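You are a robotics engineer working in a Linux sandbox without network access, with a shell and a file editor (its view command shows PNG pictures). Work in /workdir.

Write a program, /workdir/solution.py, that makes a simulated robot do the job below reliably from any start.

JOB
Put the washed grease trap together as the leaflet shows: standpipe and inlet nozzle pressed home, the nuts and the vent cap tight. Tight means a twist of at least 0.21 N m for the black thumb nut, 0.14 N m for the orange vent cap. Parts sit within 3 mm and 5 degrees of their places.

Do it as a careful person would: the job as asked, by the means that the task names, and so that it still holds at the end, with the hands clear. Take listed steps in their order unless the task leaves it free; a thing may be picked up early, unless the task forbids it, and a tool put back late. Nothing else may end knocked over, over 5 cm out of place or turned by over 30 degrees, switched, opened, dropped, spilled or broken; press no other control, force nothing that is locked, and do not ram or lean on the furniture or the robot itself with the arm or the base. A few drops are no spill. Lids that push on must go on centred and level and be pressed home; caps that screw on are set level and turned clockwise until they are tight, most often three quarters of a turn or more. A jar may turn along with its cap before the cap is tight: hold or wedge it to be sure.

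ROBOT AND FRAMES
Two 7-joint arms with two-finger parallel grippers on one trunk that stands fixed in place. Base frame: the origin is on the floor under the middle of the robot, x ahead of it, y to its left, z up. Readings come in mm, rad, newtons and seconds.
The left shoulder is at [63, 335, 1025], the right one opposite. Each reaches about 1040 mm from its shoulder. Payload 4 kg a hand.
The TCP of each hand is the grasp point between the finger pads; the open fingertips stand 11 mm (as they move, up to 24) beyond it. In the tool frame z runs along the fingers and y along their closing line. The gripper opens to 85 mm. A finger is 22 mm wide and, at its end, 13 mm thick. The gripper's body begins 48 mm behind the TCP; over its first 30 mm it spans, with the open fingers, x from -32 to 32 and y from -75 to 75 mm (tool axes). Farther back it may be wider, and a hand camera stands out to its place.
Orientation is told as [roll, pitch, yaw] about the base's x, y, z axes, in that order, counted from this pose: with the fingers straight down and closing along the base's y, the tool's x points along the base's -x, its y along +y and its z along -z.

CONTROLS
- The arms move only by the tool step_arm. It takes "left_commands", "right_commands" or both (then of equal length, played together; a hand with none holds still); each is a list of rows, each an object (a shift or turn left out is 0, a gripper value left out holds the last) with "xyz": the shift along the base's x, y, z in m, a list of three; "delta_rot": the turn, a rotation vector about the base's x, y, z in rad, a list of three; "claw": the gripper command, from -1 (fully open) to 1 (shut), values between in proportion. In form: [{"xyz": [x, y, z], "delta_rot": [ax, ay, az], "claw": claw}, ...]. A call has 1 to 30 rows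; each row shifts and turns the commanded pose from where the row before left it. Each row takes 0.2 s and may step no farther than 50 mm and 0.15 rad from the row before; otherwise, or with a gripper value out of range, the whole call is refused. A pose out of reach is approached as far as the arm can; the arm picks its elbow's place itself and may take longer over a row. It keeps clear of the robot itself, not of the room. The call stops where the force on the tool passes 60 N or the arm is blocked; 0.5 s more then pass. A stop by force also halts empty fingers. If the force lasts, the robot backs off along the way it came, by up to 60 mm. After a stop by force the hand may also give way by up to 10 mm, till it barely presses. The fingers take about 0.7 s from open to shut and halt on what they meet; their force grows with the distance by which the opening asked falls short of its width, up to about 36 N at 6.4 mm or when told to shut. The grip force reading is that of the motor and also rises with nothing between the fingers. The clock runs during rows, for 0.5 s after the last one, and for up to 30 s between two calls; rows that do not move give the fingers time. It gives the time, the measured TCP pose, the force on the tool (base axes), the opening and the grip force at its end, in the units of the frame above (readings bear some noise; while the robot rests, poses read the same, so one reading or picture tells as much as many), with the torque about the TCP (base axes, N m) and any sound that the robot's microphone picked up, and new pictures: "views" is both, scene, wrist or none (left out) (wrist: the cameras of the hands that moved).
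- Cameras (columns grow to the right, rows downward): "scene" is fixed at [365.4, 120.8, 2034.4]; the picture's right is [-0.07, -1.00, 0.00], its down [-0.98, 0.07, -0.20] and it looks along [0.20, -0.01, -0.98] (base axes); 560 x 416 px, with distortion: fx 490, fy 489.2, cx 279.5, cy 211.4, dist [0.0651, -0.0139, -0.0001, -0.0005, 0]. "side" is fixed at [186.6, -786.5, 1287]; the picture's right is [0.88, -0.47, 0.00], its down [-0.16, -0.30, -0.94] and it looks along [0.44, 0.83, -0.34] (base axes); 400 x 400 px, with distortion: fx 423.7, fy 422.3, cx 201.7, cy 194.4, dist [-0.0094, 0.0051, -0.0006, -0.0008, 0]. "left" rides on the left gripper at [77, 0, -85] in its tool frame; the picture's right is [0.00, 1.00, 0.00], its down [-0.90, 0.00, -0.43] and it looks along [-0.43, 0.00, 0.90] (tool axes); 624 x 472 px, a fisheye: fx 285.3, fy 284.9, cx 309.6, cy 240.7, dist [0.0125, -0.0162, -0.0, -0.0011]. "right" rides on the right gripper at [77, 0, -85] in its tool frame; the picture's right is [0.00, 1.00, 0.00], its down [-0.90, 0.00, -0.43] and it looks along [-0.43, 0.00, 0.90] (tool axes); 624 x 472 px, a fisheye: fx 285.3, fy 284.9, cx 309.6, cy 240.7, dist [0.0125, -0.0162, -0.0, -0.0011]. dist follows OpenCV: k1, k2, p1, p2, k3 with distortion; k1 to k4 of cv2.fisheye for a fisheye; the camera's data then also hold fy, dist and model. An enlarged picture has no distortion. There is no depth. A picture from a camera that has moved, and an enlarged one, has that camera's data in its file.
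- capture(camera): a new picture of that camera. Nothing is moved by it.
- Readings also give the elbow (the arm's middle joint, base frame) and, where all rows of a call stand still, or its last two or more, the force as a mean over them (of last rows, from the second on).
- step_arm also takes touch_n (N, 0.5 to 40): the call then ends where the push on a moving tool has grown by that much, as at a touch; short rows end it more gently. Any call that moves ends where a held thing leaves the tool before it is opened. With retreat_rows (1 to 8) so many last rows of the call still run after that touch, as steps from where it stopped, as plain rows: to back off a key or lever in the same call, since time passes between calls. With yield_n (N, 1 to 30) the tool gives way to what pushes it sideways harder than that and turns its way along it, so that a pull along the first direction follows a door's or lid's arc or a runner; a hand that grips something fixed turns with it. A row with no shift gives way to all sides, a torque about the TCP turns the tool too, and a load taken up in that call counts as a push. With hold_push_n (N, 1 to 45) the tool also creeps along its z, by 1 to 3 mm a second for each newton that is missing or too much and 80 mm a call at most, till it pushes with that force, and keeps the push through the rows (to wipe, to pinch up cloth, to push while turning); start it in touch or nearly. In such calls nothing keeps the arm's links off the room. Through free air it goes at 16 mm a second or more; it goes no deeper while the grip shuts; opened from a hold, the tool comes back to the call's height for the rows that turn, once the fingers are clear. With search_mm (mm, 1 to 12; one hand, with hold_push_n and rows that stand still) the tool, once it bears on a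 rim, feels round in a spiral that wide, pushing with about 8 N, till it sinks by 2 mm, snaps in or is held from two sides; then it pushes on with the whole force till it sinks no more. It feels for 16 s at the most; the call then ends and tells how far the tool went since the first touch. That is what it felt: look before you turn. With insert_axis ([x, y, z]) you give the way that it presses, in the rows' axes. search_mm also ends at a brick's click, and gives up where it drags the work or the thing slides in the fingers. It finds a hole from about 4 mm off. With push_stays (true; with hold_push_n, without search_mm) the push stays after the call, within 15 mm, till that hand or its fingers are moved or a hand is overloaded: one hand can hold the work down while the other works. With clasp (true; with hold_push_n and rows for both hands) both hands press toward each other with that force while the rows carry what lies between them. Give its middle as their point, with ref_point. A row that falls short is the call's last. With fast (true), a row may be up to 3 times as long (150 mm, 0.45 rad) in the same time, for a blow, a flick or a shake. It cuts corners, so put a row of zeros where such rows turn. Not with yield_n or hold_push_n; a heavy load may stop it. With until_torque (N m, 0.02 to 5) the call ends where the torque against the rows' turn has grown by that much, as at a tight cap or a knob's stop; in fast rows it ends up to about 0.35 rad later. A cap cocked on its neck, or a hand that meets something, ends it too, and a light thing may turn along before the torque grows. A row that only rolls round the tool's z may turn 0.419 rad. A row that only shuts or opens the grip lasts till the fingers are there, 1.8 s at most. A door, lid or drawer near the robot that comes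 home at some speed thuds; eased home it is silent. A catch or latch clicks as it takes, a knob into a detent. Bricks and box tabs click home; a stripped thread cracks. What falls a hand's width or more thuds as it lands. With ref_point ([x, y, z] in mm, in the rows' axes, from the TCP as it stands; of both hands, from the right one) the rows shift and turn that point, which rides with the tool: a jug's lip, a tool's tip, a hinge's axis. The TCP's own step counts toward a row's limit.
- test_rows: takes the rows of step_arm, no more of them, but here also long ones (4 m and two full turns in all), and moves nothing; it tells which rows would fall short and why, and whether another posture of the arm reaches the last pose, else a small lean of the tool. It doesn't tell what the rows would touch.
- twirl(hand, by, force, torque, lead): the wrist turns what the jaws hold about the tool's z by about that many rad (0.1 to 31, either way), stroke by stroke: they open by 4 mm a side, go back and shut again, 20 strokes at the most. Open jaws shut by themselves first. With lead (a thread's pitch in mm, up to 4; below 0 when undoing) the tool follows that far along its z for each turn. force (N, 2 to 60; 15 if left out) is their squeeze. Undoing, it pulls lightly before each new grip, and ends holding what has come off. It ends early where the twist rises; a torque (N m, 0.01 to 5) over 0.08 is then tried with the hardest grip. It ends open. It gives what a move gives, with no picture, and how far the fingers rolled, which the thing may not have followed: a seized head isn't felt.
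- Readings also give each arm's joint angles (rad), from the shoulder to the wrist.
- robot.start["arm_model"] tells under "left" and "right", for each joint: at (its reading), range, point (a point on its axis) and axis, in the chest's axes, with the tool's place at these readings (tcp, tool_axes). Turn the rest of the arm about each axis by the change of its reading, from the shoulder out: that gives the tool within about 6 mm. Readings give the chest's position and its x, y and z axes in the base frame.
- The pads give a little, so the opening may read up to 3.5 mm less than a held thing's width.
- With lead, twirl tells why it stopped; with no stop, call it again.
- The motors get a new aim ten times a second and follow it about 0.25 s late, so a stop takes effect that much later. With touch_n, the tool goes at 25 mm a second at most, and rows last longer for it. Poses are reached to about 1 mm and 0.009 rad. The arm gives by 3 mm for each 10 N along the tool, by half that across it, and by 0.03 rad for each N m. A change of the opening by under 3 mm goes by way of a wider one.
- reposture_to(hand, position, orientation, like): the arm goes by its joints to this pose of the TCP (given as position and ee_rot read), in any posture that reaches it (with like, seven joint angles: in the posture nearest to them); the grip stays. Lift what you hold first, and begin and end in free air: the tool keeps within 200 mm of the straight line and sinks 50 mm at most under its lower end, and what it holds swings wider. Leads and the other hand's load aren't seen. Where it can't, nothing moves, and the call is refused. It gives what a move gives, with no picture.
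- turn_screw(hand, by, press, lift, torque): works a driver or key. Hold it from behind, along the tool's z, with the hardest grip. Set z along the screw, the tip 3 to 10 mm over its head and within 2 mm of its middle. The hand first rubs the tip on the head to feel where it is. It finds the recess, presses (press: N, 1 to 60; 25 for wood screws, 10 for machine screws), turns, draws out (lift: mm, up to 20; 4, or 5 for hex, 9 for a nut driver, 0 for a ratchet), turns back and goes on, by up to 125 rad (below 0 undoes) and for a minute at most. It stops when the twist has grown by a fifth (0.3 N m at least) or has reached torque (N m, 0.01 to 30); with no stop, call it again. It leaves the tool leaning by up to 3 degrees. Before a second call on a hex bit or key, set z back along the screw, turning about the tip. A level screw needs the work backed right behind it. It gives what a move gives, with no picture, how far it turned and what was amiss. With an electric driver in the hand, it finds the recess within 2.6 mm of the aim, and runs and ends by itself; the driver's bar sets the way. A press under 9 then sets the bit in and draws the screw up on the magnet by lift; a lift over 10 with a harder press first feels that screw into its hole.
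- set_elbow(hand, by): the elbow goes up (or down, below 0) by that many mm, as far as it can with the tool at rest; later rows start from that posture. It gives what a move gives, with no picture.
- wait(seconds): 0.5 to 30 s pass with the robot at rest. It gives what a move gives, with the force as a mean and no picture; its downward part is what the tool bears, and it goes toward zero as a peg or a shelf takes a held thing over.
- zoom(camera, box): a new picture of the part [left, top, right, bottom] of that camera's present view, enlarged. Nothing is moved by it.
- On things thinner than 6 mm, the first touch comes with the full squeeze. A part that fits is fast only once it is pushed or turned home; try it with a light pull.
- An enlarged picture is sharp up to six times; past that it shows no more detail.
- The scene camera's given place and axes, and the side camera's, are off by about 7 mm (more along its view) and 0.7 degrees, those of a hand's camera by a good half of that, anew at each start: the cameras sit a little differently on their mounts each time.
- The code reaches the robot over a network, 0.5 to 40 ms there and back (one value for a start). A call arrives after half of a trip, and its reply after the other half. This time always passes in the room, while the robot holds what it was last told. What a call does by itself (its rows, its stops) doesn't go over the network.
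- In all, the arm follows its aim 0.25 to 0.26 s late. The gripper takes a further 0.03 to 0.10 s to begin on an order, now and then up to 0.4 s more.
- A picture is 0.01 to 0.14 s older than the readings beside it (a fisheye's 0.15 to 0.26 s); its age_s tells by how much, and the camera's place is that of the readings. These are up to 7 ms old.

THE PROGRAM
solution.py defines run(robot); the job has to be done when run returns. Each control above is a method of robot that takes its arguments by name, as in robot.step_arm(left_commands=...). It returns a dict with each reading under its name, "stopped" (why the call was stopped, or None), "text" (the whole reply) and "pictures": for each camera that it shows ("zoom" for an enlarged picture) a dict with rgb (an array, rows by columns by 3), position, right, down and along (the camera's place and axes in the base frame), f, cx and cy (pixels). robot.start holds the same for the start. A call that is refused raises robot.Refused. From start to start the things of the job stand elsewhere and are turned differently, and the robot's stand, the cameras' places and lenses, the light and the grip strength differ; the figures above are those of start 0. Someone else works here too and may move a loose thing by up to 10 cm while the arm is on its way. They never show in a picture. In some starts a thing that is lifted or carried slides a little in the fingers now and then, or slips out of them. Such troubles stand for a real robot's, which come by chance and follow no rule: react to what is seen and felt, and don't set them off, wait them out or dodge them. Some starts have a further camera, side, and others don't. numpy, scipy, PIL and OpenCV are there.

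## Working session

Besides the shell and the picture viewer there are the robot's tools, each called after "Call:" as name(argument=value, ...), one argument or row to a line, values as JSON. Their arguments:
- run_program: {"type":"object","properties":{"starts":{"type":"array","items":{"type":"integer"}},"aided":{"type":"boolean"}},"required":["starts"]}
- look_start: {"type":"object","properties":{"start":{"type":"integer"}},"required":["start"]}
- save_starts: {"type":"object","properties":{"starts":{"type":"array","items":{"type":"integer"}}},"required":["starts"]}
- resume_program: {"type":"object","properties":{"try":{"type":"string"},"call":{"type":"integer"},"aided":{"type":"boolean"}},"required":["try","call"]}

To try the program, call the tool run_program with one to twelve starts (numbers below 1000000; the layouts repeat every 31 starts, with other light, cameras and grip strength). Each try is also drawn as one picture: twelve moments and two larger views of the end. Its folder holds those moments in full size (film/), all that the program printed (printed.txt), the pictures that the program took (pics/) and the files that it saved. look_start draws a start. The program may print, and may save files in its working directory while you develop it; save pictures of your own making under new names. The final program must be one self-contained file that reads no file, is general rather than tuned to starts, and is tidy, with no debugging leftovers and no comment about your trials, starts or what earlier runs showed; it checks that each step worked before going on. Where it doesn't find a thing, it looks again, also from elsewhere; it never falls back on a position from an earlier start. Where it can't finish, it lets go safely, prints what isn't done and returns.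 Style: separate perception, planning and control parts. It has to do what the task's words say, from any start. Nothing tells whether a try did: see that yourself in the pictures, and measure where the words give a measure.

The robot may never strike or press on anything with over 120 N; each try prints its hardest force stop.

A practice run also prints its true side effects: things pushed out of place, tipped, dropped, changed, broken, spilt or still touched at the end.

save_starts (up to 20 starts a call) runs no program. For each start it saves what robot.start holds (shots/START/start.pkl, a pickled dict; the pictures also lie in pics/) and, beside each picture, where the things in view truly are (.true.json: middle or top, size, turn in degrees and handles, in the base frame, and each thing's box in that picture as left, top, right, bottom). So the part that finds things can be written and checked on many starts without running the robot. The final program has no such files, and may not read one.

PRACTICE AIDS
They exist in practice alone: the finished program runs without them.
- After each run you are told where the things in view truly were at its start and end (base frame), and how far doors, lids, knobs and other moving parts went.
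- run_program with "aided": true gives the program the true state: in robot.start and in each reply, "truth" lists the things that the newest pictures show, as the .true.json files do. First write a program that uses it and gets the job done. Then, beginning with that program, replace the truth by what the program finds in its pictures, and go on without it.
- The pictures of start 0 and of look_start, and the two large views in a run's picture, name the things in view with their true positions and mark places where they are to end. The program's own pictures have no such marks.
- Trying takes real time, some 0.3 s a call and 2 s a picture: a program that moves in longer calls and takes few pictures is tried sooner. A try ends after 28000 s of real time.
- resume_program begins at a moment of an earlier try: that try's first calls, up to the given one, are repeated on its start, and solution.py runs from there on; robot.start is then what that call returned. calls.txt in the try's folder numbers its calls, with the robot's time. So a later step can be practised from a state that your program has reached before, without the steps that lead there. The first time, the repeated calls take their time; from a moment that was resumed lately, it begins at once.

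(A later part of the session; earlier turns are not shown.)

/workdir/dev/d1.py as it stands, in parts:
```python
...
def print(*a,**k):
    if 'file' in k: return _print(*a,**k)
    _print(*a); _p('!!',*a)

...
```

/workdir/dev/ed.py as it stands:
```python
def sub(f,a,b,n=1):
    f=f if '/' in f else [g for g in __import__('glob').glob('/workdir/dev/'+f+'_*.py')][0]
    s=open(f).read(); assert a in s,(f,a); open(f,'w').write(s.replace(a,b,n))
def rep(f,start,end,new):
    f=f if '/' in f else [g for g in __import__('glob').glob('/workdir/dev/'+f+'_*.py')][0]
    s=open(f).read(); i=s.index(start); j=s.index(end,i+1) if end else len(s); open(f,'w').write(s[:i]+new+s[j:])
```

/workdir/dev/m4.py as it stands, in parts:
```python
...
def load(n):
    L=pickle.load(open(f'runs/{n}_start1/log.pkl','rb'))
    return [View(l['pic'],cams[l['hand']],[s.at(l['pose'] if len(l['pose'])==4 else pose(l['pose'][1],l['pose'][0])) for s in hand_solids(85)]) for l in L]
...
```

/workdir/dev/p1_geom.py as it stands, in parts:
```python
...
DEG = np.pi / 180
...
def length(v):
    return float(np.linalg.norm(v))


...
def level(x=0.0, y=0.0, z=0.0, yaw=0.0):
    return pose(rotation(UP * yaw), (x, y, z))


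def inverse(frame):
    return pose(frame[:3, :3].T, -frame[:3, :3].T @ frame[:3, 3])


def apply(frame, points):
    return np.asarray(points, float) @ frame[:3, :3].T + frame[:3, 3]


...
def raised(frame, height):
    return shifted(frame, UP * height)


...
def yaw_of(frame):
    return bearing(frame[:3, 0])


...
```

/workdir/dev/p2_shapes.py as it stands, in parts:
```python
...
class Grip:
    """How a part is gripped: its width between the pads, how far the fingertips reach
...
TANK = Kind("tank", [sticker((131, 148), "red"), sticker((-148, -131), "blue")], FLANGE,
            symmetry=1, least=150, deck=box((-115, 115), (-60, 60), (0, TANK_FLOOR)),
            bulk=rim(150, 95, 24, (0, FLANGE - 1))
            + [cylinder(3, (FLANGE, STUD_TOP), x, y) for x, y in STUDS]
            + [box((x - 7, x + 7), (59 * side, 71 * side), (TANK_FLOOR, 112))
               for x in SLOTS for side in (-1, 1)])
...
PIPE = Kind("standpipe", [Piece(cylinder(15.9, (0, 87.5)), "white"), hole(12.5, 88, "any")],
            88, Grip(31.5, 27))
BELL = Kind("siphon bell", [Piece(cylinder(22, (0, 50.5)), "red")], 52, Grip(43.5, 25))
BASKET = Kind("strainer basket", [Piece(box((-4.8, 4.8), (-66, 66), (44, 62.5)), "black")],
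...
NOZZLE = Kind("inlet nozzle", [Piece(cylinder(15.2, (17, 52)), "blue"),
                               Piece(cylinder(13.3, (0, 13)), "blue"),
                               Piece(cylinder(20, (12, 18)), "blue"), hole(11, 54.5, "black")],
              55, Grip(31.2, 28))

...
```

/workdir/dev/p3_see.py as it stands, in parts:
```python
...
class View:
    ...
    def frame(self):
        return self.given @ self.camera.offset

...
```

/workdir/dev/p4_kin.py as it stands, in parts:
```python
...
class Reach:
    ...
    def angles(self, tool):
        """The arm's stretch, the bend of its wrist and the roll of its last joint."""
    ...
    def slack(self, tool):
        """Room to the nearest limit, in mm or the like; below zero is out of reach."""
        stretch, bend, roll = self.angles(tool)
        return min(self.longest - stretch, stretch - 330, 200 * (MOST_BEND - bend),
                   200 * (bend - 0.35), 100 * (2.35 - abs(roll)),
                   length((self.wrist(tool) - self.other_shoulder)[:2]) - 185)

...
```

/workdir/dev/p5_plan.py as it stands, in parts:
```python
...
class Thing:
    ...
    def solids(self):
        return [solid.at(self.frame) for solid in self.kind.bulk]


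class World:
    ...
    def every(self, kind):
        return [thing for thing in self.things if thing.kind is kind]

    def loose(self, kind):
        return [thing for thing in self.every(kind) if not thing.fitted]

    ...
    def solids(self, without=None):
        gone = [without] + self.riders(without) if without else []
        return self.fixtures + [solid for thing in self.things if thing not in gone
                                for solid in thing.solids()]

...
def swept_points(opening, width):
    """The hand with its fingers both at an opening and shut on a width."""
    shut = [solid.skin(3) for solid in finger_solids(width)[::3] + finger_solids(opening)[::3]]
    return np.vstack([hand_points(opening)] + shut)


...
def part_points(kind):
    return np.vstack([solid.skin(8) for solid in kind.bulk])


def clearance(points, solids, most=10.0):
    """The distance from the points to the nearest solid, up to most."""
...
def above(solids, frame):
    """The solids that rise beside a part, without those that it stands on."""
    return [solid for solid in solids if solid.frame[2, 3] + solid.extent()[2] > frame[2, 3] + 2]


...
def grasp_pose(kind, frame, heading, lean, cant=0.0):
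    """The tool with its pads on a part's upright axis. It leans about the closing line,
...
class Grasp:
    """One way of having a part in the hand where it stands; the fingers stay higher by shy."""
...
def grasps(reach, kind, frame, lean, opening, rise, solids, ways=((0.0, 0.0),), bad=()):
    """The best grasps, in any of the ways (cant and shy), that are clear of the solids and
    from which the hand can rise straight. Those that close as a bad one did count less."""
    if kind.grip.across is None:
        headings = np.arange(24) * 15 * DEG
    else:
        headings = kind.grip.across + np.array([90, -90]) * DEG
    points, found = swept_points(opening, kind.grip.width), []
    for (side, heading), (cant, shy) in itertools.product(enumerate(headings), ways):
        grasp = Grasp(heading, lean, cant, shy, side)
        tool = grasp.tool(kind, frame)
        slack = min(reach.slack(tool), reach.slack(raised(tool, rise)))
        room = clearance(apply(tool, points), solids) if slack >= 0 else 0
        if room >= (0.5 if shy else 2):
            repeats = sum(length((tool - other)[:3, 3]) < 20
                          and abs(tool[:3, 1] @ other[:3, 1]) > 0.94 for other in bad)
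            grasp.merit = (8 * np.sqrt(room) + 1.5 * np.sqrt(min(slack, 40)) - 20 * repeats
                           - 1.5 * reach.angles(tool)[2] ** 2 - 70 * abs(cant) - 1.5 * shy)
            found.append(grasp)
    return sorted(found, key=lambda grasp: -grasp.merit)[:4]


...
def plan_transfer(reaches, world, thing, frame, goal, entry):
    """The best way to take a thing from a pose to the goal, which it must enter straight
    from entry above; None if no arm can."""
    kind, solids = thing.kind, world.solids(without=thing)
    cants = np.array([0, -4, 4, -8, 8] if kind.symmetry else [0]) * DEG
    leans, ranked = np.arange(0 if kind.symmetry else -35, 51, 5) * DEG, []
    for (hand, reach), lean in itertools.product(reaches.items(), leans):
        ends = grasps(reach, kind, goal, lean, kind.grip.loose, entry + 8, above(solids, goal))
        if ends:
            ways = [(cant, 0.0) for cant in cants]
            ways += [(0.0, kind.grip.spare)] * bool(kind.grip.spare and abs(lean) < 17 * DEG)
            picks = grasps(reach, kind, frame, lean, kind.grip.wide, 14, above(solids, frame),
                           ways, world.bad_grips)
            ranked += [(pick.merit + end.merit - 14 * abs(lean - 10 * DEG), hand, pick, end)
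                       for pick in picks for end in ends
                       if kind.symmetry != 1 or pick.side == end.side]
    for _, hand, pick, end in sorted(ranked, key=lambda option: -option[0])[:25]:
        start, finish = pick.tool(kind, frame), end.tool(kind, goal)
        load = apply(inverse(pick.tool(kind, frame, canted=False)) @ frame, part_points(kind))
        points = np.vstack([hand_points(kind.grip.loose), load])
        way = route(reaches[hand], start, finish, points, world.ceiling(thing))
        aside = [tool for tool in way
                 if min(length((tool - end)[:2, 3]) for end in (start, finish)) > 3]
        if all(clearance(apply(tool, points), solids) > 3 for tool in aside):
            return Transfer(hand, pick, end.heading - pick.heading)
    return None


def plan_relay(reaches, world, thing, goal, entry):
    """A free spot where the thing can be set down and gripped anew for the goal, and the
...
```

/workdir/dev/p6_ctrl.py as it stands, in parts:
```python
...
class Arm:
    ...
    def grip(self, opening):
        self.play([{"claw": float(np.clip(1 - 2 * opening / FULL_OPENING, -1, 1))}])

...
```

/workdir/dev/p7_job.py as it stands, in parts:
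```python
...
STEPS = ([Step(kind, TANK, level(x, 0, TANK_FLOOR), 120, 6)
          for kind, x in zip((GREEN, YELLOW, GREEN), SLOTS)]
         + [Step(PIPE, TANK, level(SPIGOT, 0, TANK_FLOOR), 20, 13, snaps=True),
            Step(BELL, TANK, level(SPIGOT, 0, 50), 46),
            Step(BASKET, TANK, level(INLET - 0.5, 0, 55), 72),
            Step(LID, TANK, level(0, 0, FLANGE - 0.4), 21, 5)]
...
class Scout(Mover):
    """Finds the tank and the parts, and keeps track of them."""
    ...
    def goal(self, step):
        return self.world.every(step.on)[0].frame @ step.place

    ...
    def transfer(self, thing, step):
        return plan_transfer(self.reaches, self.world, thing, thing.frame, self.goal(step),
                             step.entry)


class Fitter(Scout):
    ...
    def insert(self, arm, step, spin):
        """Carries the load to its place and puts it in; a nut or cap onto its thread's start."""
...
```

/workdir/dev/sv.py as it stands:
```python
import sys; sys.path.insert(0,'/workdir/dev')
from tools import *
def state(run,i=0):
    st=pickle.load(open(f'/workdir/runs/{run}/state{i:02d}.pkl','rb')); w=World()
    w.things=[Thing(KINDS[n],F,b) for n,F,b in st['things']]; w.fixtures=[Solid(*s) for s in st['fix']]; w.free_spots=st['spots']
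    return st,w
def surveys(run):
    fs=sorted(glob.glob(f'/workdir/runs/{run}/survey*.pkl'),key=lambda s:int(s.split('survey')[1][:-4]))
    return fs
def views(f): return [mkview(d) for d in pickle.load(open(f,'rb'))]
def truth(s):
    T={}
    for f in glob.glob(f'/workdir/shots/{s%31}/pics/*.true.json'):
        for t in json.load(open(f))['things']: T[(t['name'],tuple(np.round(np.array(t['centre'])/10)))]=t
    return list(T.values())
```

```bash
cd /workdir; cut -c1-220 runs/027_start16/log.txt | head -70
```

```text
9/13 c3   reposture left True [-0.2 -0.2  0.   1.7  0.   1.2 -0. ]
18/30 c6   reposture right True [-0.2 -0.2  0.   1.7  0.   1.2  0. ]
19/76 c10  search tank: ['(643.4,60.3,842.0) y-90.1 t0.0 s0.86 n186']
34/110 c14  search tank: ['(644.2,63.7,837.3) y-89.6 t0.0 s0.84 n186']
134/272 c67  calib (643.6,70.0,840.0) y-90.0 t0.0 0.9676759410801964 16  | err [-0.4 -0.   0. ] y-0.0 t0 [array([-6.93,  2.63, -3.54, -0.26,  0.27,  0.36]), array([ 0.75,  1.69, -2.52,  0.06,  0.16,  0.06])]
212/452 c119  search lid: ['(760.0,415.4,843.1) y-90.1 t0.0 s0.98 n742']
212/469 c119  search yellow baffle: ['(632.1,-234.7,841.7) y90.2 t2.2 s0.93 n537']
212/502 c119  search green baffle: ['(631.6,-189.5,840.2) y90.3 t2.2 s0.88 n497', '(631.9,-144.2,841.0) y90.2 t2.5 s0.80 n585']
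212/618 c119  search strainer basket: ['(774.7,-271.0,843.1) y19.3 t0.0 s0.95 n512']
212/640 c119  search blue tray: ['(700.8,415.1,843.5) y-90.2 t0.0 s0.75 n1364']
212/654 c119  search leaflet: ['(837.4,38.4,841.5) y-89.8 t0.0 s0.69 n1254']
212/698 c119  search standpipe: ['(777.2,-87.1,840.8) y90.3 t0.0 s0.85 n446']
212/724 c119  search siphon bell: ['(656.0,-343.1,843.6) y90.3 t0.0 s0.98 n381']
212/759 c119  search inlet nozzle: ['(570.7,-361.9,844.0) y90.3 t0.0 s0.85 n392']
212/768 c119  search vent cap: ['(592.1,655.6,838.6) y90.3 t0.0 s0.98 n200']
212/807 c119  search thumb nut: ['(574.1,338.5,844.3) y90.3 t0.0 s0.97 n233', '(676.3,671.2,838.4) y90.3 t0.0 s0.98 n183', '(628.4,522.4,842.7) y90.3 t0.0 s0.90 n244', '(628.2,274.6,845.0) y90.3 t0.0 s0.88 n226']
212/807 c119 ===== STEP 0 green baffle at call 119
212/809 c119 PLAN green baffle (631.9,-144.2,841.0) y90.2 t2.5 -> (643.6,104.0,847.0) y-90.0 t0.0 left head 0 lean 15 cant -4 shy 0.0 end -0 m24
212/810 c119 PLAN green baffle (631.9,-144.2,841.0) y90.2 t2.5 -> (643.6,104.0,847.0) y-90.0 t0.0 left head 0 lean 15 cant -4 shy 0.0 end -0 m24
262/843 c128  fit1 reach_round green baffle (631.2,-145.7,843.9) y90.0 t2.6 s0.91 n301 d[-0.7 -1.5  3. ] | err [-0.8 -0.1  0.4] y0.0 t2
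267/849 c132  fit2 reach_round green baffle (631.1,-145.6,844.2) y90.0 t2.5 s0.94 n421 d[-0.1  0.1  0.3] | err [-1.  -0.   0.7] y0.0 t2
267/849 c132  fit3 reach_round green baffle (630.5,-145.6,843.6) y90.1 t2.5 s1.00 n263 d[-0.5 -0.  -0.6] | err [-1.5 -0.1  0.1] y0.1 t2
270/854 c136   picked w 4.0 f 31.3
276/865 c140    @ TRUTH moved yellow baffle [ 632. -233.  901.] -> [ 632. -241.  901.] tilt 0
276/865 c140    @ TRUTH moved green baffle [ 632. -188.  901.] -> [ 632. -198.  901.] tilt 2
276/865 c140    @ TRUTH moved red siphon bell [ 656. -343.  870.] -> [ 657. -348.  870.] tilt 0
276/865 c140    @ TRUTH moved steel strainer basket [ 774. -272.  875.] -> [ 775. -276.  875.] tilt 0
276/865 c140    @ TRUTH moved blue inlet nozzle [ 571. -362.  871.] -> [ 572. -368.  871.] tilt 0
284/877 c144    @ TRUTH moved grey draining tray [ 692. -245.  857.] -> [ 692. -250.  857.] tilt 0
284/877 c144  fit4 look_at_load green baffle (642.6,103.6,1002.1) y90.2 t0.3 s0.97 n308 d[ 0.7 -0.1  1. ] | err [-0.1 -0.2  0.6] y0.2 t0
287/884 c148  fit5 track_base tank (643.6,69.8,840.0) y-90.1 t0.0 s0.98 n279 d[ 0.  -0.2  0. ] | err [-0.4 -0.2  0. ] y-0.1 t0
290/893 c153  fit6 look_at_load green baffle (642.4,104.2,974.2) y90.1 t0.2 s0.97 n307 d[0.7 0.2 1. ] | err [-0.3  0.3  0.7] y0.1 t0
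294/899 c157    # step_arm ['touch_n'] stopped in row 5 (left hand): touch
294/899 c157   lower gap 10.4 xy [ 0.3 -0.2] F [-1.7, 0.0, 0.2]
297/907 c162  fit7 look_at_load green baffle (643.5,103.4,1003.5) y89.7 t0.2 s0.99 n308 d[ 0.6 -0.1  1. ] | err [-0.7 -0.4  0. ] y-0.3 t0
300/913 c166  fit8 track_base tank (643.7,69.7,840.0) y-90.1 t0.0 s0.93 n279 d[ 0.  -0.2  0. ] | err [-0.3 -0.3  0. ] y-0.1 t0
303/921 c171  fit9 look_at_load green baffle (642.1,102.2,972.3) y89.6 t0.2 s0.98 n307 d[ 0.1  0.2 -0.4] | err [-0.   0.4 -0.2] y-0.4 t0
307/927 c174   lower gap -2.7 xy [ 0.4 -0.3] F [0.6, 0.2, -1.3]
317/940 c176   lower gap -0.1 xy [0.4 0.1] F [-1.7, 0.2, 5.8]
324/956 c185  fit10 check green baffle (644.3,103.9,847.2) y90.0 t0.2 s0.92 n343 d[ 0.2 -0.1  0.3] | err [-0.7  0.1  0.7] y-0.0 t0
324/956 c185 ===== STEP 1 yellow baffle at call 185
324/957 c185 PLAN yellow baffle (632.1,-234.7,841.7) y90.2 t2.2 -> (643.6,65.8,847.0) y-90.1 t0.0 right head 0 lean 25 cant 0 shy 0.0 end -0 m35
340/973 c193  fit11 reach_round yellow baffle (631.4,-241.5,842.8) y90.5 t0.1 s0.96 n310 d[-0.7 -6.7  1.1] | err [-0.6 -0.4 -0.7] y-0.5 t0
345/979 c197  fit12 reach_round yellow baffle (631.5,-241.5,842.5) y90.5 t0.2 s0.97 n384 d[ 0.1 -0.1 -0.2] | err [-0.5 -0.4 -1. ] y-0.5 t0
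345/979 c197  fit13 reach_round yellow baffle (631.1,-241.7,843.6) y90.5 t0.3 s0.96 n227 d[-0.5 -0.2  1.1] | err [-0.9 -0.4  0.1] y-0.5 t0
348/983 c201   picked w 4.2 f 30.6
363/1003 c209  fit14 look_at_load yellow baffle (643.2,65.2,1001.3) y90.1 t1.2 s0.92 n275 d[ 0.3 -1.4  1.4] | err [-0.6 -0.6 -0.2] y-0.9 t0
365/1009 c213  fit15 track_base tank (643.9,70.2,840.0) y-90.0 t0.0 s0.98 n296 d[0.2 0.4 0. ] | err [-0.1  0.2 -0. ] y-0.0 t0
369/1017 c218  fit16 look_at_load yellow baffle (642.6,66.2,970.5) y90.1 t0.1 s0.94 n274 d[-0.2  0.8  0.3] | err [-0.4  0.1 -0. ] y0.1 t1
378/1027 c228   lower gap -2.2 xy [-0.1  0.6] F [1.1, 0.3, -1.0]
388/1039 c230   lower gap 0.2 xy [1.  0.1] F [0.8, -1.1, 5.3]
395/1050 c239  fit17 check yellow baffle (644.0,65.5,846.9) y90.1 t0.0 s0.98 n266 d[-0.8 -0.5 -0.3] | err [-1.  -0.5 -0.6] y0.1 t1
395/1050 c239 ===== STEP 2 green baffle at call 239
395/1050 c239 PLAN green baffle (631.6,-189.5,840.2) y90.3 t2.2 -> (643.7,28.0,847.0) y-90.1 t0.0 right head 0 lean 20 cant 0 shy 0.0 end -0 m35
408/1063 c246  fit18 reach_round green baffle (631.1,-196.0,842.8) y90.6 t1.5 s1.00 n282 d[-0.5 -6.5  2.6] | err [-0.9  0.5 -0.7] y-0.4 t2
413/1068 c250  fit19 reach_round green baffle (631.0,-196.1,843.0) y90.6 t1.5 s0.99 n397 d[-0.1 -0.1  0.2] | err [-0.9  0.4 -0.6] y-0.4 t2
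413/1068 c250  fit20 reach_round green baffle (630.8,-196.2,842.9) y90.6 t1.4 s1.00 n262 d[-0.2 -0.1 -0. ] | err [-1.2  0.4 -0.6] y-0.4 t2
416/1071 c254   picked w 4.2 f 31.3
423/1084 c260  fit21 look_at_load green baffle (641.8,26.7,1004.1) y88.8 t0.6 s0.97 n294 d[-0.2  0.3  1.8] | err [-0.8  0.2  0.6] y-0.2 t0
425/1090 c264  fit22 track_base tank (644.0,70.1,840.0) y-90.0 t0.0 s0.96 n280 d[0.3 0.2 0. ] | err [-0.   0.1 -0. ] y0.0 t0
429/1098 c269  fit23 look_at_load green baffle (643.6,26.4,974.5) y89.5 t0.3 s0.95 n313 d[-0.4  0.1 -0.1] | err [-0.3  0.6  1. ] y-0.5 t0
437/1110 c278   lower gap -3.1 xy [1.1 0.9] F [-0.2, -0.6, -0.4]
448/1123 c280    # step_arm ['touch_n'] stopped in row 13 (right hand): touch
448/1123 c280   lower gap 1.0 xy [-0.1  0.3] F [-1.0, 0.1, 0.1]
454/1136 c289  fit24 check green baffle (643.5,27.9,847.2) y89.9 t0.1 s1.00 n337 d[-0.1 -0.4 -0.8] | err [-0.5  0.   0.7] y-0.1 t0
454/1136 c289 ===== STEP 3 standpipe at call 289
454/1139 c289 PLAN standpipe (777.2,-87.1,840.8) y90.3 t0.0 -> (643.8,-18.0,847.0) y-90.0 t0.0 None
454/1144 c289 PLAN standpipe (600.8,415.4,843.5) y-90.2 t0.0 -> (643.8,-18.0,847.0) y-90.0 t0.0 left head 15 lean 10 cant 0 shy 0.0 end -75 m35
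454/1146 c289 PLAN standpipe (777.2,-87.1,840.8) y90.3 t0.0 -> (600.8,415.4,843.5) y-90.2 t0.0 None
454/1146 c289 !! no hand can take the standpipe to its place; trying again
```

View /workdir/runs/027_start16/film.png

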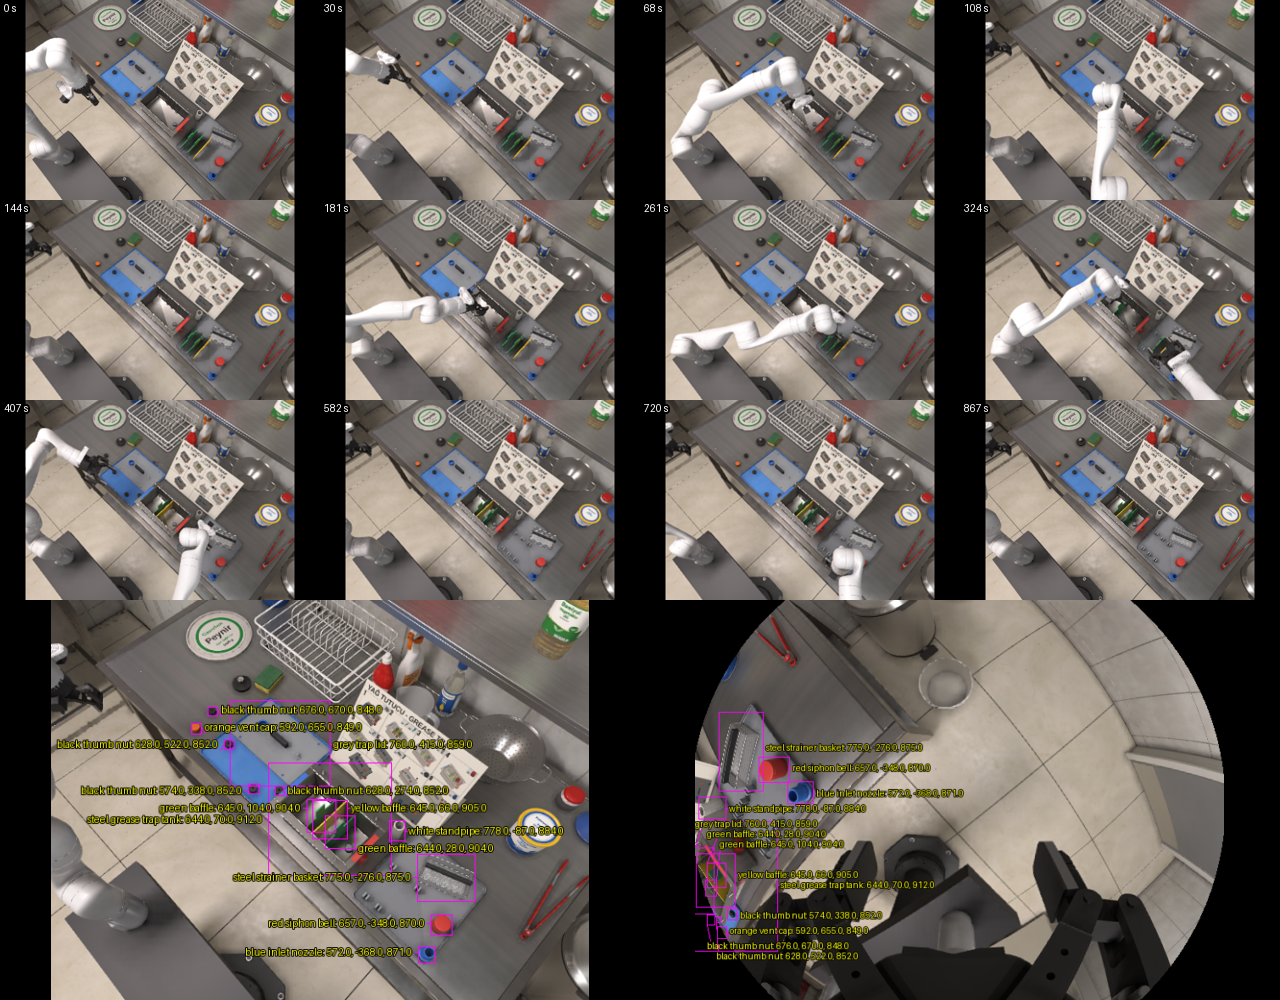

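```bash
cd /workdir; cat > /tmp/t.py <<'E'
import sys; sys.path.insert(0,'/workdir/dev')
from sv import *
import S,types,itertools
st,w=state('027_start16',3)
f=Scout(types.SimpleNamespace(start=st['start'])); R={h:f.arms[h].reach for h in st['reaches']}
for h,r in R.items(): print(h,r.shoulder,r.upper,r.fore,r.hand_length)
t=w.every(PIPE)[0]; solids=above(w.solids(without=t),t.frame)
print(t.frame[:3,3], w.every(TANK)[0].frame[:3,3])
for shy in (0,7,14):
  for op in (PIPE.grip.wide,PIPE.grip.loose):
    out=[]
    pts=swept_points(op,PIPE.grip.width)
    for h,r in R.items():
      for lean in np.arange(-35,51,5):
        for head in np.arange(-180,180,7.5):
          for cant in (0,):
            tool=grasp_pose(PIPE,raised(t.frame,shy),head*DEG,lean*DEG,cant*DEG)
            s=min(r.slack(tool),r.slack(raised(tool,14)))
            if s<0: continue
            out.append((round(clearance(apply(tool,pts),solids),1),h,int(lean),float(head),round(s)))
    print(shy,op,sorted(out,reverse=True)[:6])
E
python3 /tmp/t.py; cat dev/mc2.py | head -60
```

```text
left [  64.6  327.6 1024.7] 420.8446031494285 314.3456218877559 309.50008077543373
right [  57.8 -335.  1024.7] 420.78375681577836 314.3265976655492 309.5001615508466
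[777.16 -87.06 840.81] [643.81  70.01 840.  ]
0 49.5 [(np.float64(1.3), 'right', 50, 82.5, 29), (np.float64(1.3), 'right', 45, 82.5, 23), (np.float64(1.3), 'right', 40, 82.5, 15), (np.float64(1.3), 'right', 15, 0.0, 10), (np.float64(1.3), 'right', 15, -7.5, 5), (np.float64(0.5), 'right', 50, 75.0, 60)]
0 42.5 [(np.float64(4.8), 'right', 50, 82.5, 29), (np.float64(4.1), 'right', 45, 82.5, 23), (np.float64(2.2), 'right', 40, 82.5, 15), (np.float64(1.3), 'right', 15, 0.0, 10), (np.float64(1.3), 'right', 15, -7.5, 5), (np.float64(0.5), 'right', 50, 75.0, 60)]
7 49.5 [(np.float64(6.9), 'right', 15, 0.0, 8), (np.float64(4.7), 'right', 20, -22.5, 10), (np.float64(4.7), 'right', -20, 157.5, 6), (np.float64(4.4), 'right', 15, -7.5, 3), (np.float64(2.9), 'right', 20, 0.0, 33), (np.float64(2.9), 'right', 20, -15.0, 20)]
7 42.5 [(np.float64(6.9), 'right', 15, 0.0, 8), (np.float64(4.8), 'right', 50, 82.5, 28), (np.float64(4.7), 'right', 20, -22.5, 10), (np.float64(4.7), 'right', -20, 157.5, 6), (np.float64(4.4), 'right', 15, -7.5, 3), (np.float64(4.1), 'right', 45, 82.5, 21)]
14 49.5 [(np.float64(9.1), 'right', 20, -22.5, 8), (np.float64(9.1), 'right', -20, 157.5, 5), (np.float64(7.3), 'right', 15, 0.0, 5), (np.float64(6.5), 'right', 25, -30.0, 14), (np.float64(6.5), 'right', -25, 150.0, 14), (np.float64(6.5), 'left', 25, -30.0, 5)]
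14 42.5 [(np.float64(9.1), 'right', 20, -22.5, 8), (np.float64(9.1), 'right', -20, 157.5, 5), (np.float64(7.3), 'right', 15, 0.0, 5), (np.float64(6.5), 'right', 25, -30.0, 14), (np.float64(6.5), 'right', -25, 150.0, 14), (np.float64(6.5), 'left', 25, -30.0, 5)]
import sys; sys.path.insert(0,'/workdir/dev')
from mc import *
import collections
C=collections.Counter()
for s in map(int,sys.argv[2:]):
    f,T,tray,side=world(s); w=f.world; tank=w.base().frame
    toward=np.sign(tray[:3,0]@(tank-tray)[:3,3]); n=0; out=[]
    while n<8:
        x,y=rng.uniform(-330,260),rng.uniform(-192,40)
        if rng.random()<.5: x,y=rng.uniform(110,260),rng.uniform(-192,-60)
        p=apply(tray,[x*toward,y*side,0]); inside=abs(x)<160 and abs(y)<162
        F=level(p[0],p[1],843.5 if inside else 839.5,w.along)
        if clearance(apply(F,part_points(NUT)),w.solids())<0.3: continue
        n+=1; t=Thing(NUT,F); w.things.append(t); step=STEPS[7+rng.integers(4)]
        o=outcome(f,t,step); w.things.remove(t); C[o[0]+'s'*('s(' in o or o.endswith('s'))]+=1
        if o[0]!='D': out.append(f"{o}@{x:.0f},{y:.0f} tank{clearance(p[None]+[0,0,20],w.solids()[4:],99):.0f}")
    print(s,out,flush=True)
print(C)
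```

```bash
cd /workdir; ls shots; cat dev/cov.py; cat dev/mc.py; python3 - <<'E'
import json,glob
for s in range(20):
    T={}
    for f in glob.glob(f'/workdir/shots/{s}/pics/*.true.json'):
        for t in json.load(open(f))['things']: T.setdefault(t['name'],[]).append(t)
    import numpy as np
    if 'steel grease trap tank' not in T: print(s,'no tank'); continue
    tk=T['steel grease trap tank'][0]; c=np.array(tk['centre'][:2]); a=np.radians(tk['yaw']); R=np.array([[np.cos(a),np.sin(a)],[-np.sin(a),np.cos(a)]])
    out=[]
    for n,k in (('pipe','white standpipe'),('bell','red siphon bell'),('noz','blue inlet nozzle'),('bask','steel strainer basket')):
        if k in T: out.append(f"{n} {np.round(R@(np.array(T[k][0]['centre'][:2])-c))}")
    print(s,c,tk['yaw'],*out)
E
```

```text
0
1
10
11
12
13
14
15
16
17
18
19
2
3
4
5
6
7
8
9
import sys; sys.path.insert(0,'/workdir/dev')
from tools import *
import types
def truth(s):
    T={}
    for f in glob.glob(f'/workdir/shots/{s}/pics/*.true.json'):
        for t in json.load(open(f))['things']: T[(t['name'],tuple(np.round(np.array(t['centre'])/10)))]=t
    return list(T.values())
class Fake(Scout):
    def use(self,hand,place=None): return self.arms[hand]
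    def view_from(self,arm,tool,thing=None):
        cam=self.eyes.cameras[arm.hand]; F=tool@self.eyes.mounts[arm.hand]
        pic=dict(cam.picture,position=F[:3,3],right=F[:3,0],down=F[:3,1],along=F[:3,2])
        return View(pic,cam,[s.at(tool) for s in hand_solids(85)]+self.world.solids())
def fake(s):
    st=pickle.load(open(f'/workdir/shots/{s}/start.pkl','rb'))
    f=Fake(types.SimpleNamespace(start=st)); T=truth(s); t=[t for t in T if 'tank' in t['name']][0]
    f.world.things=[Thing(TANK,level(*t['centre'][:2],BENCH,t['yaw']*DEG),True)]
    f.reaches={h:a.reach for h,a in f.arms.items()}
    if s==10: f.reaches.pop('left',None) if 0 else 0
    for a in f.arms.values(): a.grip=lambda o:None
    return f,T
if __name__=='__main__':
    ims=[]
    for s in map(int,sys.argv[1:]):
        f,T=fake(s); V=f.look_along()
        X,Y=np.meshgrid(np.arange(1100,-200,-5.),np.arange(1200,-1200,-5.),indexing='ij'); P=np.c_[X.ravel(),Y.ravel(),np.full(X.size,855.)]
        n=sum(v.sees(P)&(v.data['f']/np.linalg.norm(P-v.eye,axis=1)>0.55) for v in V).reshape(X.shape)
        im=np.dstack([np.clip(n*60,0,255)]*3).astype(np.uint8).copy()
        for t in T:
            c=t['centre']; cv2.circle(im,(int((1200-c[1])/5),int((1100-c[0])/5)),3,(255,0,0),-1)
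        cv2.putText(im,f'{s} {len(V)}',(5,20),0,.6,(255,255,0),1); ims.append(im)
    sheet(ims,'/workdir/v/f.png',3)
import sys; sys.path.insert(0,'/workdir/dev')
from cov import *
rng=np.random.default_rng(int(sys.argv[1]))
def world(s):
    f,T=fake(s); w=f.world; tank=w.base().frame
    lid=[t for t in T if 'lid' in t['name']][0]; L=level(*lid['centre'][:2],BENCH,round(lid['yaw']/45)*45*DEG)
    side=np.sign(L[:3,1]@L[:3,3]); tray=shifted(L,-58*side*L[:3,1]); w.along=yaw_of(L)
    w.fixtures+=Thing(TRAY,tray).solids(); w.free_spots+=[tray@p for p in TRAY_SPOTS]
    w.things.append(Thing(LID,tank@STEPS[6].place,True))
    near=[h for h,r in f.reaches.items() if sum(lookout(r,apply(tank,[0,0,FLANGE]),d,*np.array(a)*DEG) is not None for d,*a in CALIBRATION_VIEWS)>=5]
    f.reaches={h:f.reaches[h] for h in near}
    return f,T,tray,side
def outcome(f,t,step):
    t0=time.process_time(); tr=f.transfer(t,step)
    if tr: return f"D{tr.hand[0]}{tr.grasp.lean/DEG:.0f}{'s'*bool(tr.grasp.shy)}"
    r=plan_relay(f.reaches,f.world,t,f.goal(step),step.entry)
    return (f"R{r[1].hand[0]}{r[1].grasp.lean/DEG:.0f}{'s'*bool(r[1].grasp.shy)}" if r else 'NONE')+f"({time.process_time()-t0:.0f}s)"
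if __name__=='__main__':
  for s in map(int,sys.argv[2:]):
    f,T,tray,side=world(s); w=f.world
    for t in T:
        k=NUT if 'nut' in t['name'] else CAP if 'cap' in t['name'] else None
        if k: w.things.append(Thing(k,level(*t['centre'][:2],t['centre'][2]-k.height/2,w.along)))
    out=[]
    for step in STEPS[7:12]:
        t=f.choose(step); out.append(outcome(f,t,step)); t.frame=f.goal(step); t.fitted=True
    print(s,list(f.reaches),out,flush=True)
0 [670.  80.] 83.0 pipe [-392. -131.] bell [-363.    7.] noz [-479.  -12.] bask [-255. -122.]
1 [599.  16.] -93.0 pipe [369. 162.] bell [525.  83.] noz [356. -22.] bask [259. 147.]
2 [667. -72.] -86.0 pipe [376. 219.] bell [488. -40.] noz [ 428. -102.] bask [285.  95.]
3 [615.  71.] -92.0 pipe [397. 121.] bell [391. -38.] noz [530. -11.] bask [267. 126.]
4 [638. -72.] -89.0 pipe [531.  59.] bell [407.  27.] noz [ 396. -105.] bask [280.  89.]
5 [611.  34.] -92.0 pipe [325. 231.] bell [529. -54.] noz [ 439. -114.] bask [280. 131.]
6 [618. -12.] -89.0 pipe [448.  96.] bell [399. -19.] noz [416. -86.] bask [320. 101.]
7 [618. -69.] -89.0 pipe [391. 106.] bell [391.  -3.] noz [503. -18.] bask [283. 109.]
8 [599. -77.] -87.0 pipe [389.  88.] bell [373. -77.] noz [529. -54.] bask [280. 119.]
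9 [644.  17.] -89.0 pipe [535. 106.] bell [401.  17.] noz [ 376. -119.] bask [269. 133.]
10 [ 394. -515.] -133.0 pipe [141. 149.] bell [398. -37.] noz [409. 104.] bask [268. 130.]
11 [605. -74.] -98.0 pipe [384. 152.] bell [376.  88.] noz [406.   6.] bask [256. 164.]
12 [638.  77.] -93.0 pipe [383. 131.] bell [527. -26.] noz [414. -99.] bask [272. 108.]
13 [593. -80.] -87.0 pipe [425. 102.] bell [524.  12.] noz [415. -74.] bask [277. 125.]
14 [415. 574.] -42.0 pipe [418. 146.] bell [386. -66.] noz [422.  85.] bask [269. 118.]
15 [575. -30.] -90.0 pipe [388. 139.] bell [424.  75.] noz [384. -95.] bask [270. 157.]
16 [644.  70.] -90.0 pipe [157. 134.] bell [413.  12.] noz [432. -73.] bask [342. 130.]
17 [587. -24.] -92.0 pipe [397. 129.] bell [502.  60.] noz [412. -11.] bask [271. 155.]
18 [576.  30.] -89.0 pipe [432. 284.] bell [421.  64.] noz [383. -67.] bask [283. 151.]
19 [579.  16.] -94.0 pipe [404. 165.] bell [375.  14.] noz [484.  68.] bask [255. 171.]
```

```bash
cd /workdir; ls runs/02[2-7]*/state03.pkl; cat > dev/mc3.py <<'E'
import sys; sys.path.insert(0,'/workdir/dev')
from sv import *
import S,types,collections,os
rng=np.random.default_rng(int(sys.argv[1])); k=int(sys.argv[2]); N=int(sys.argv[3]); step=STEPS[k]; kind=step.kind
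BOX={3:((60,560),(40,290)),4:((150,620),(-130,200)),12:((150,620),(-130,200)),5:((170,420),(20,260)),11:((-620,-150),(-160,150))}[k]
if os.environ.get('BOX'): BOX=eval(os.environ['BOX'])
C=collections.Counter()
for run in sys.argv[4:]:
    st,w=state(run,k); f=Scout(types.SimpleNamespace(start=st['start'])); f.world=w; f.reaches={h:f.arms[h].reach for h in st['reaches']}
    w.along=yaw_of(w.every(TANK)[0].frame); t=w.loose(kind)[0]; tank=w.every(TANK)[0].frame
    sx=np.sign(apply(inverse(tank),w.loose(NOZZLE)[0].frame[:3,3])[0]); sy=np.sign(tank[:3,1]@tank[:3,3]); out=[]; n=0
    while n<N:
        x,y=rng.uniform(*BOX[0]),rng.uniform(*BOX[1]); p=apply(tank,[x*sx,y*sy,0])
        F=level(p[0],p[1],841,w.along+(rng.uniform(0,6.3) if kind.symmetry else 0))
        P=apply(F,part_points(kind))
        if clearance(P,w.solids(without=t))<8 or (abs(x)<215 and y>185): continue
        if min(length((p-r.shoulder)[:2]) for r in f.reaches.values())>860: continue
        n+=1; t.frame=F; t0=time.process_time(); tr=f.transfer(t,step)
        if tr: o='D'+'s'*bool(tr.grasp.shy)
        else:
            r=plan_relay(f.reaches,w,t,f.goal(step),step.entry); o=('R'+'s'*bool(r[1].grasp.shy)) if r else 'NONE'
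        C[o]+=1
        if o[0]!='D': out.append(f"{o}@{x:.0f},{y:.0f} r{min(length((p-r.shoulder)[:2]) for r in f.reaches.values()):.0f} c{clearance(P,w.solids(without=t),60):.0f}")
    print(run,out,flush=True)
print(C)
E
(BOX='((60,260),(110,200))' timeout 500 python3 dev/mc3.py 1 3 6 027_start16 027_start17 027_start97 027_start41 026_start2 025_start0 > /tmp/a.txt 2>&1 &) ; timeout 500 python3 dev/mc3.py 1 3 8 027_start16 027_start17 027_start97 027_start41 026_start2 025_start0; cat /tmp/a.txt
```

```text
runs/022_start10/state03.pkl
runs/022_start15/state03.pkl
runs/022_start2/state03.pkl
runs/023_start8/state03.pkl
runs/023_start9/state03.pkl
runs/025_start0/state03.pkl
runs/025_start18/state03.pkl
runs/025_start5/state03.pkl
runs/025_start6/state03.pkl
runs/025_start7/state03.pkl
runs/026_start1/state03.pkl
runs/026_start11/state03.pkl
runs/026_start12/state03.pkl
runs/026_start13/state03.pkl
runs/026_start14/state03.pkl
runs/026_start2/state03.pkl
runs/026_start37/state03.pkl
runs/027_start132/state03.pkl
runs/027_start16/state03.pkl
runs/027_start17/state03.pkl
runs/027_start19/state03.pkl
runs/027_start41/state03.pkl
runs/027_start65/state03.pkl
runs/027_start97/state03.pkl
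027_start16 ['NONE@127,141 r778 c30', 'R@541,221 r818 c60', 'R@372,234 r821 c32', 'R@367,269 r856 c60']
027_start17 []
027_start97 ['NONE@250,221 r803 c18']
027_start41 []
026_start2 ['R@542,140 r834 c60', 'R@373,213 r855 c60']
025_start0 ['R@485,191 r746 c60', 'R@463,198 r752 c60', 'NONE@73,152 r820 c12', 'R@456,191 r746 c60', 'R@491,223 r777 c60', 'R@361,112 r678 c18', 'R@451,103 r658 c56', 'R@330,233 r804 c42']
Counter({'D': 33, 'R': 12, 'NONE': 3})
027_start16 ['R@170,112 r737 c11', 'NONE@87,146 r798 c31']
027_start17 []
027_start97 ['NONE@103,122 r719 c8', 'NONE@83,120 r721 c9', 'NONE@153,118 r707 c8']
027_start41 []
026_start2 ['NONE@110,119 r755 c8', 'NONE@115,136 r770 c10', 'R@183,113 r742 c20', 'NONE@78,129 r769 c18', 'NONE@167,124 r754 c17', 'NONE@175,122 r751 c19']
```

```bash
cd /workdir; cp -r dev /tmp/dev_027; python3 - <<'E'
import sys; sys.path.insert(0,'dev')
from ed import *
sub('p2','Grip(31.5, 27))','Grip(31.5, 27, spare=15))')
sub('p2','52, Grip(43.5, 25))','52,\n            Grip(43.5, 25, spare=12))')
sub('p2','55, Grip(31.2, 28))','55, Grip(31.2, 28, spare=14))')
sub('p5','''    for (side, heading), (cant, shy) in itertools.product(enumerate(headings), ways):
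        grasp = Grasp(heading, lean, cant, shy, side)
        tool = grasp.tool(kind, frame)
        slack = min(reach.slack(tool), reach.slack(raised(tool, rise)))
        room = clearance(apply(tool, points), solids) if slack >= 0 else 0
        if room >= (0.5 if shy else 2):
            repeats = sum(length((tool - other)[:3, 3]) < 20
                          and abs(tool[:3, 1] @ other[:3, 1]) > 0.94 for other in bad)
            grasp.merit = (8 * np.sqrt(room) + 1.5 * np.sqrt(min(slack, 40)) - 20 * repeats
                           - 1.5 * reach.angles(tool)[2] ** 2 - 70 * abs(cant) - 1.5 * shy)
            found.append(grasp)
''','''    for (side, heading), (cant, shy) in itertools.product(enumerate(headings), ways):
        grasp = Grasp(heading, lean, cant, shy, side)
        tool = grasp.tool(kind, frame)
        slack = min(reach.slack(tool), reach.slack(raised(tool, rise)))
        room = clearance(apply(tool, points), solids) if slack >= 0 else 0
        if room >= (0.5 if shy else 2):
            repeats = sum(length((tool - other)[:3, 3]) < 20
                          and abs(tool[:3, 1] @ other[:3, 1]) > 0.94 for other in bad)
            grasp.merit = (8 * np.sqrt(room) + 1.5 * np.sqrt(min(slack, 40)) - 20 * repeats
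                           - 1.5 * reach.angles(tool)[2] ** 2 - 70 * abs(cant) - 1.5 * shy)
            found.append(grasp)
''')
sub('p5','''            ways += [(0.0, kind.grip.spare)] * bool(kind.grip.spare and abs(lean) < 17 * DEG)
''','''            ways += [(0.0, shy) for shy in np.arange(kind.grip.spare, 4, -7.5)]
''')
E
(BOX='((60,260),(110,200))' timeout 570 python3 dev/mc3.py 1 3 6 027_start16 027_start17 027_start97 027_start41 026_start2 025_start0 > /tmp/a.txt 2>&1 &) ; time timeout 570 python3 dev/mc3.py 1 3 8 027_start16 027_start17 027_start97 027_start41 026_start2 025_start0; sleep 20; cat /tmp/a.txt
```

```text
027_start16 ['R@541,221 r818 c60', 'R@372,234 r821 c32', 'R@367,269 r856 c60']
027_start17 []
027_start97 ['NONE@250,221 r803 c18']
027_start41 []
026_start2 ['R@542,140 r834 c60', 'R@373,213 r855 c60']
025_start0 ['R@485,191 r746 c60', 'R@463,198 r752 c60', 'R@456,191 r746 c60', 'R@491,223 r777 c60', 'R@361,112 r678 c18', 'R@451,103 r658 c56', 'R@330,233 r804 c42']
Counter({'D': 33, 'R': 12, 'Ds': 2, 'NONE': 1})
027_start16 []
027_start17 []
027_start97 ['NONE@103,122 r719 c8', 'NONE@83,120 r721 c9', 'Rs@153,118 r707 c8']
027_start41 []
026_start2 ['NONE@110,119 r755 c8', 'NONE@115,136 r770 c10', 'NONE@78,129 r769 c18']
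025_start0 ['NONE@123,143 r788 c27', 'NONE@60,125 r795 c14', 'Rs@135,151 r789 c20', 'NONE@64,125 r796 c14', 'Rs@122,158 r801 c12', 'NONE@77,138 r806 c26']
Counter({'D': 19, 'NONE': 9, 'Ds': 5, 'Rs': 3})
real	5m4.542s
user	4m59.501s
sys	0m0.169s
```

```bash
cd /workdir; (timeout 570 python3 dev/mc3.py 1 5 6 027_start16 027_start17 027_start97 027_start41 026_start2 025_start0 026_start14 > /tmp/a.txt 2>&1 &) ; time timeout 280 python3 dev/mc3.py 1 4 6 027_start17 027_start97 027_start41 026_start2 025_start0;  time timeout 280 python3 dev/mc3.py 1 12 6 027_start17 027_start97 027_start41 026_start2 025_start0; cat /tmp/a.txt
```

```text
027_start17 []
027_start97 []
027_start41 []
026_start2 ['R@539,162 r852 c60']
025_start0 ['R@511,-60 r494 c41', 'R@541,-109 r448 c60', 'R@538,-76 r481 c60']
Counter({'D': 26, 'R': 4})
027_start17 []
027_start97 []
027_start41 []
026_start2 []
025_start0 []
Counter({'D': 30})
Traceback (most recent call last):
  File "/workdir/dev/mc3.py", line 9, in <module>
    st,w=state(run,k); f=Scout(types.SimpleNamespace(start=st['start'])); f.world=w; f.reaches={h:f.arms[h].reach for h in st['reaches']}
         ~~~~~^^^^^^^
  File "/workdir/dev/sv.py", line 4, in state
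    st=pickle.load(open(f'/workdir/runs/{run}/state{i:02d}.pkl','rb')); w=World()
                   ~~~~^^^^^^^^^^^^^^^^^^^^^^^^^^^^^^^^^^^^^^^^^^^^^^
FileNotFoundError: [Errno 2] No such file or directory: '/workdir/runs/027_start16/state05.pkl'
real	2m36.974s
user	2m35.732s
sys	0m0.229s

real	3m6.073s
user	2m51.589s
sys	0m0.287s
```

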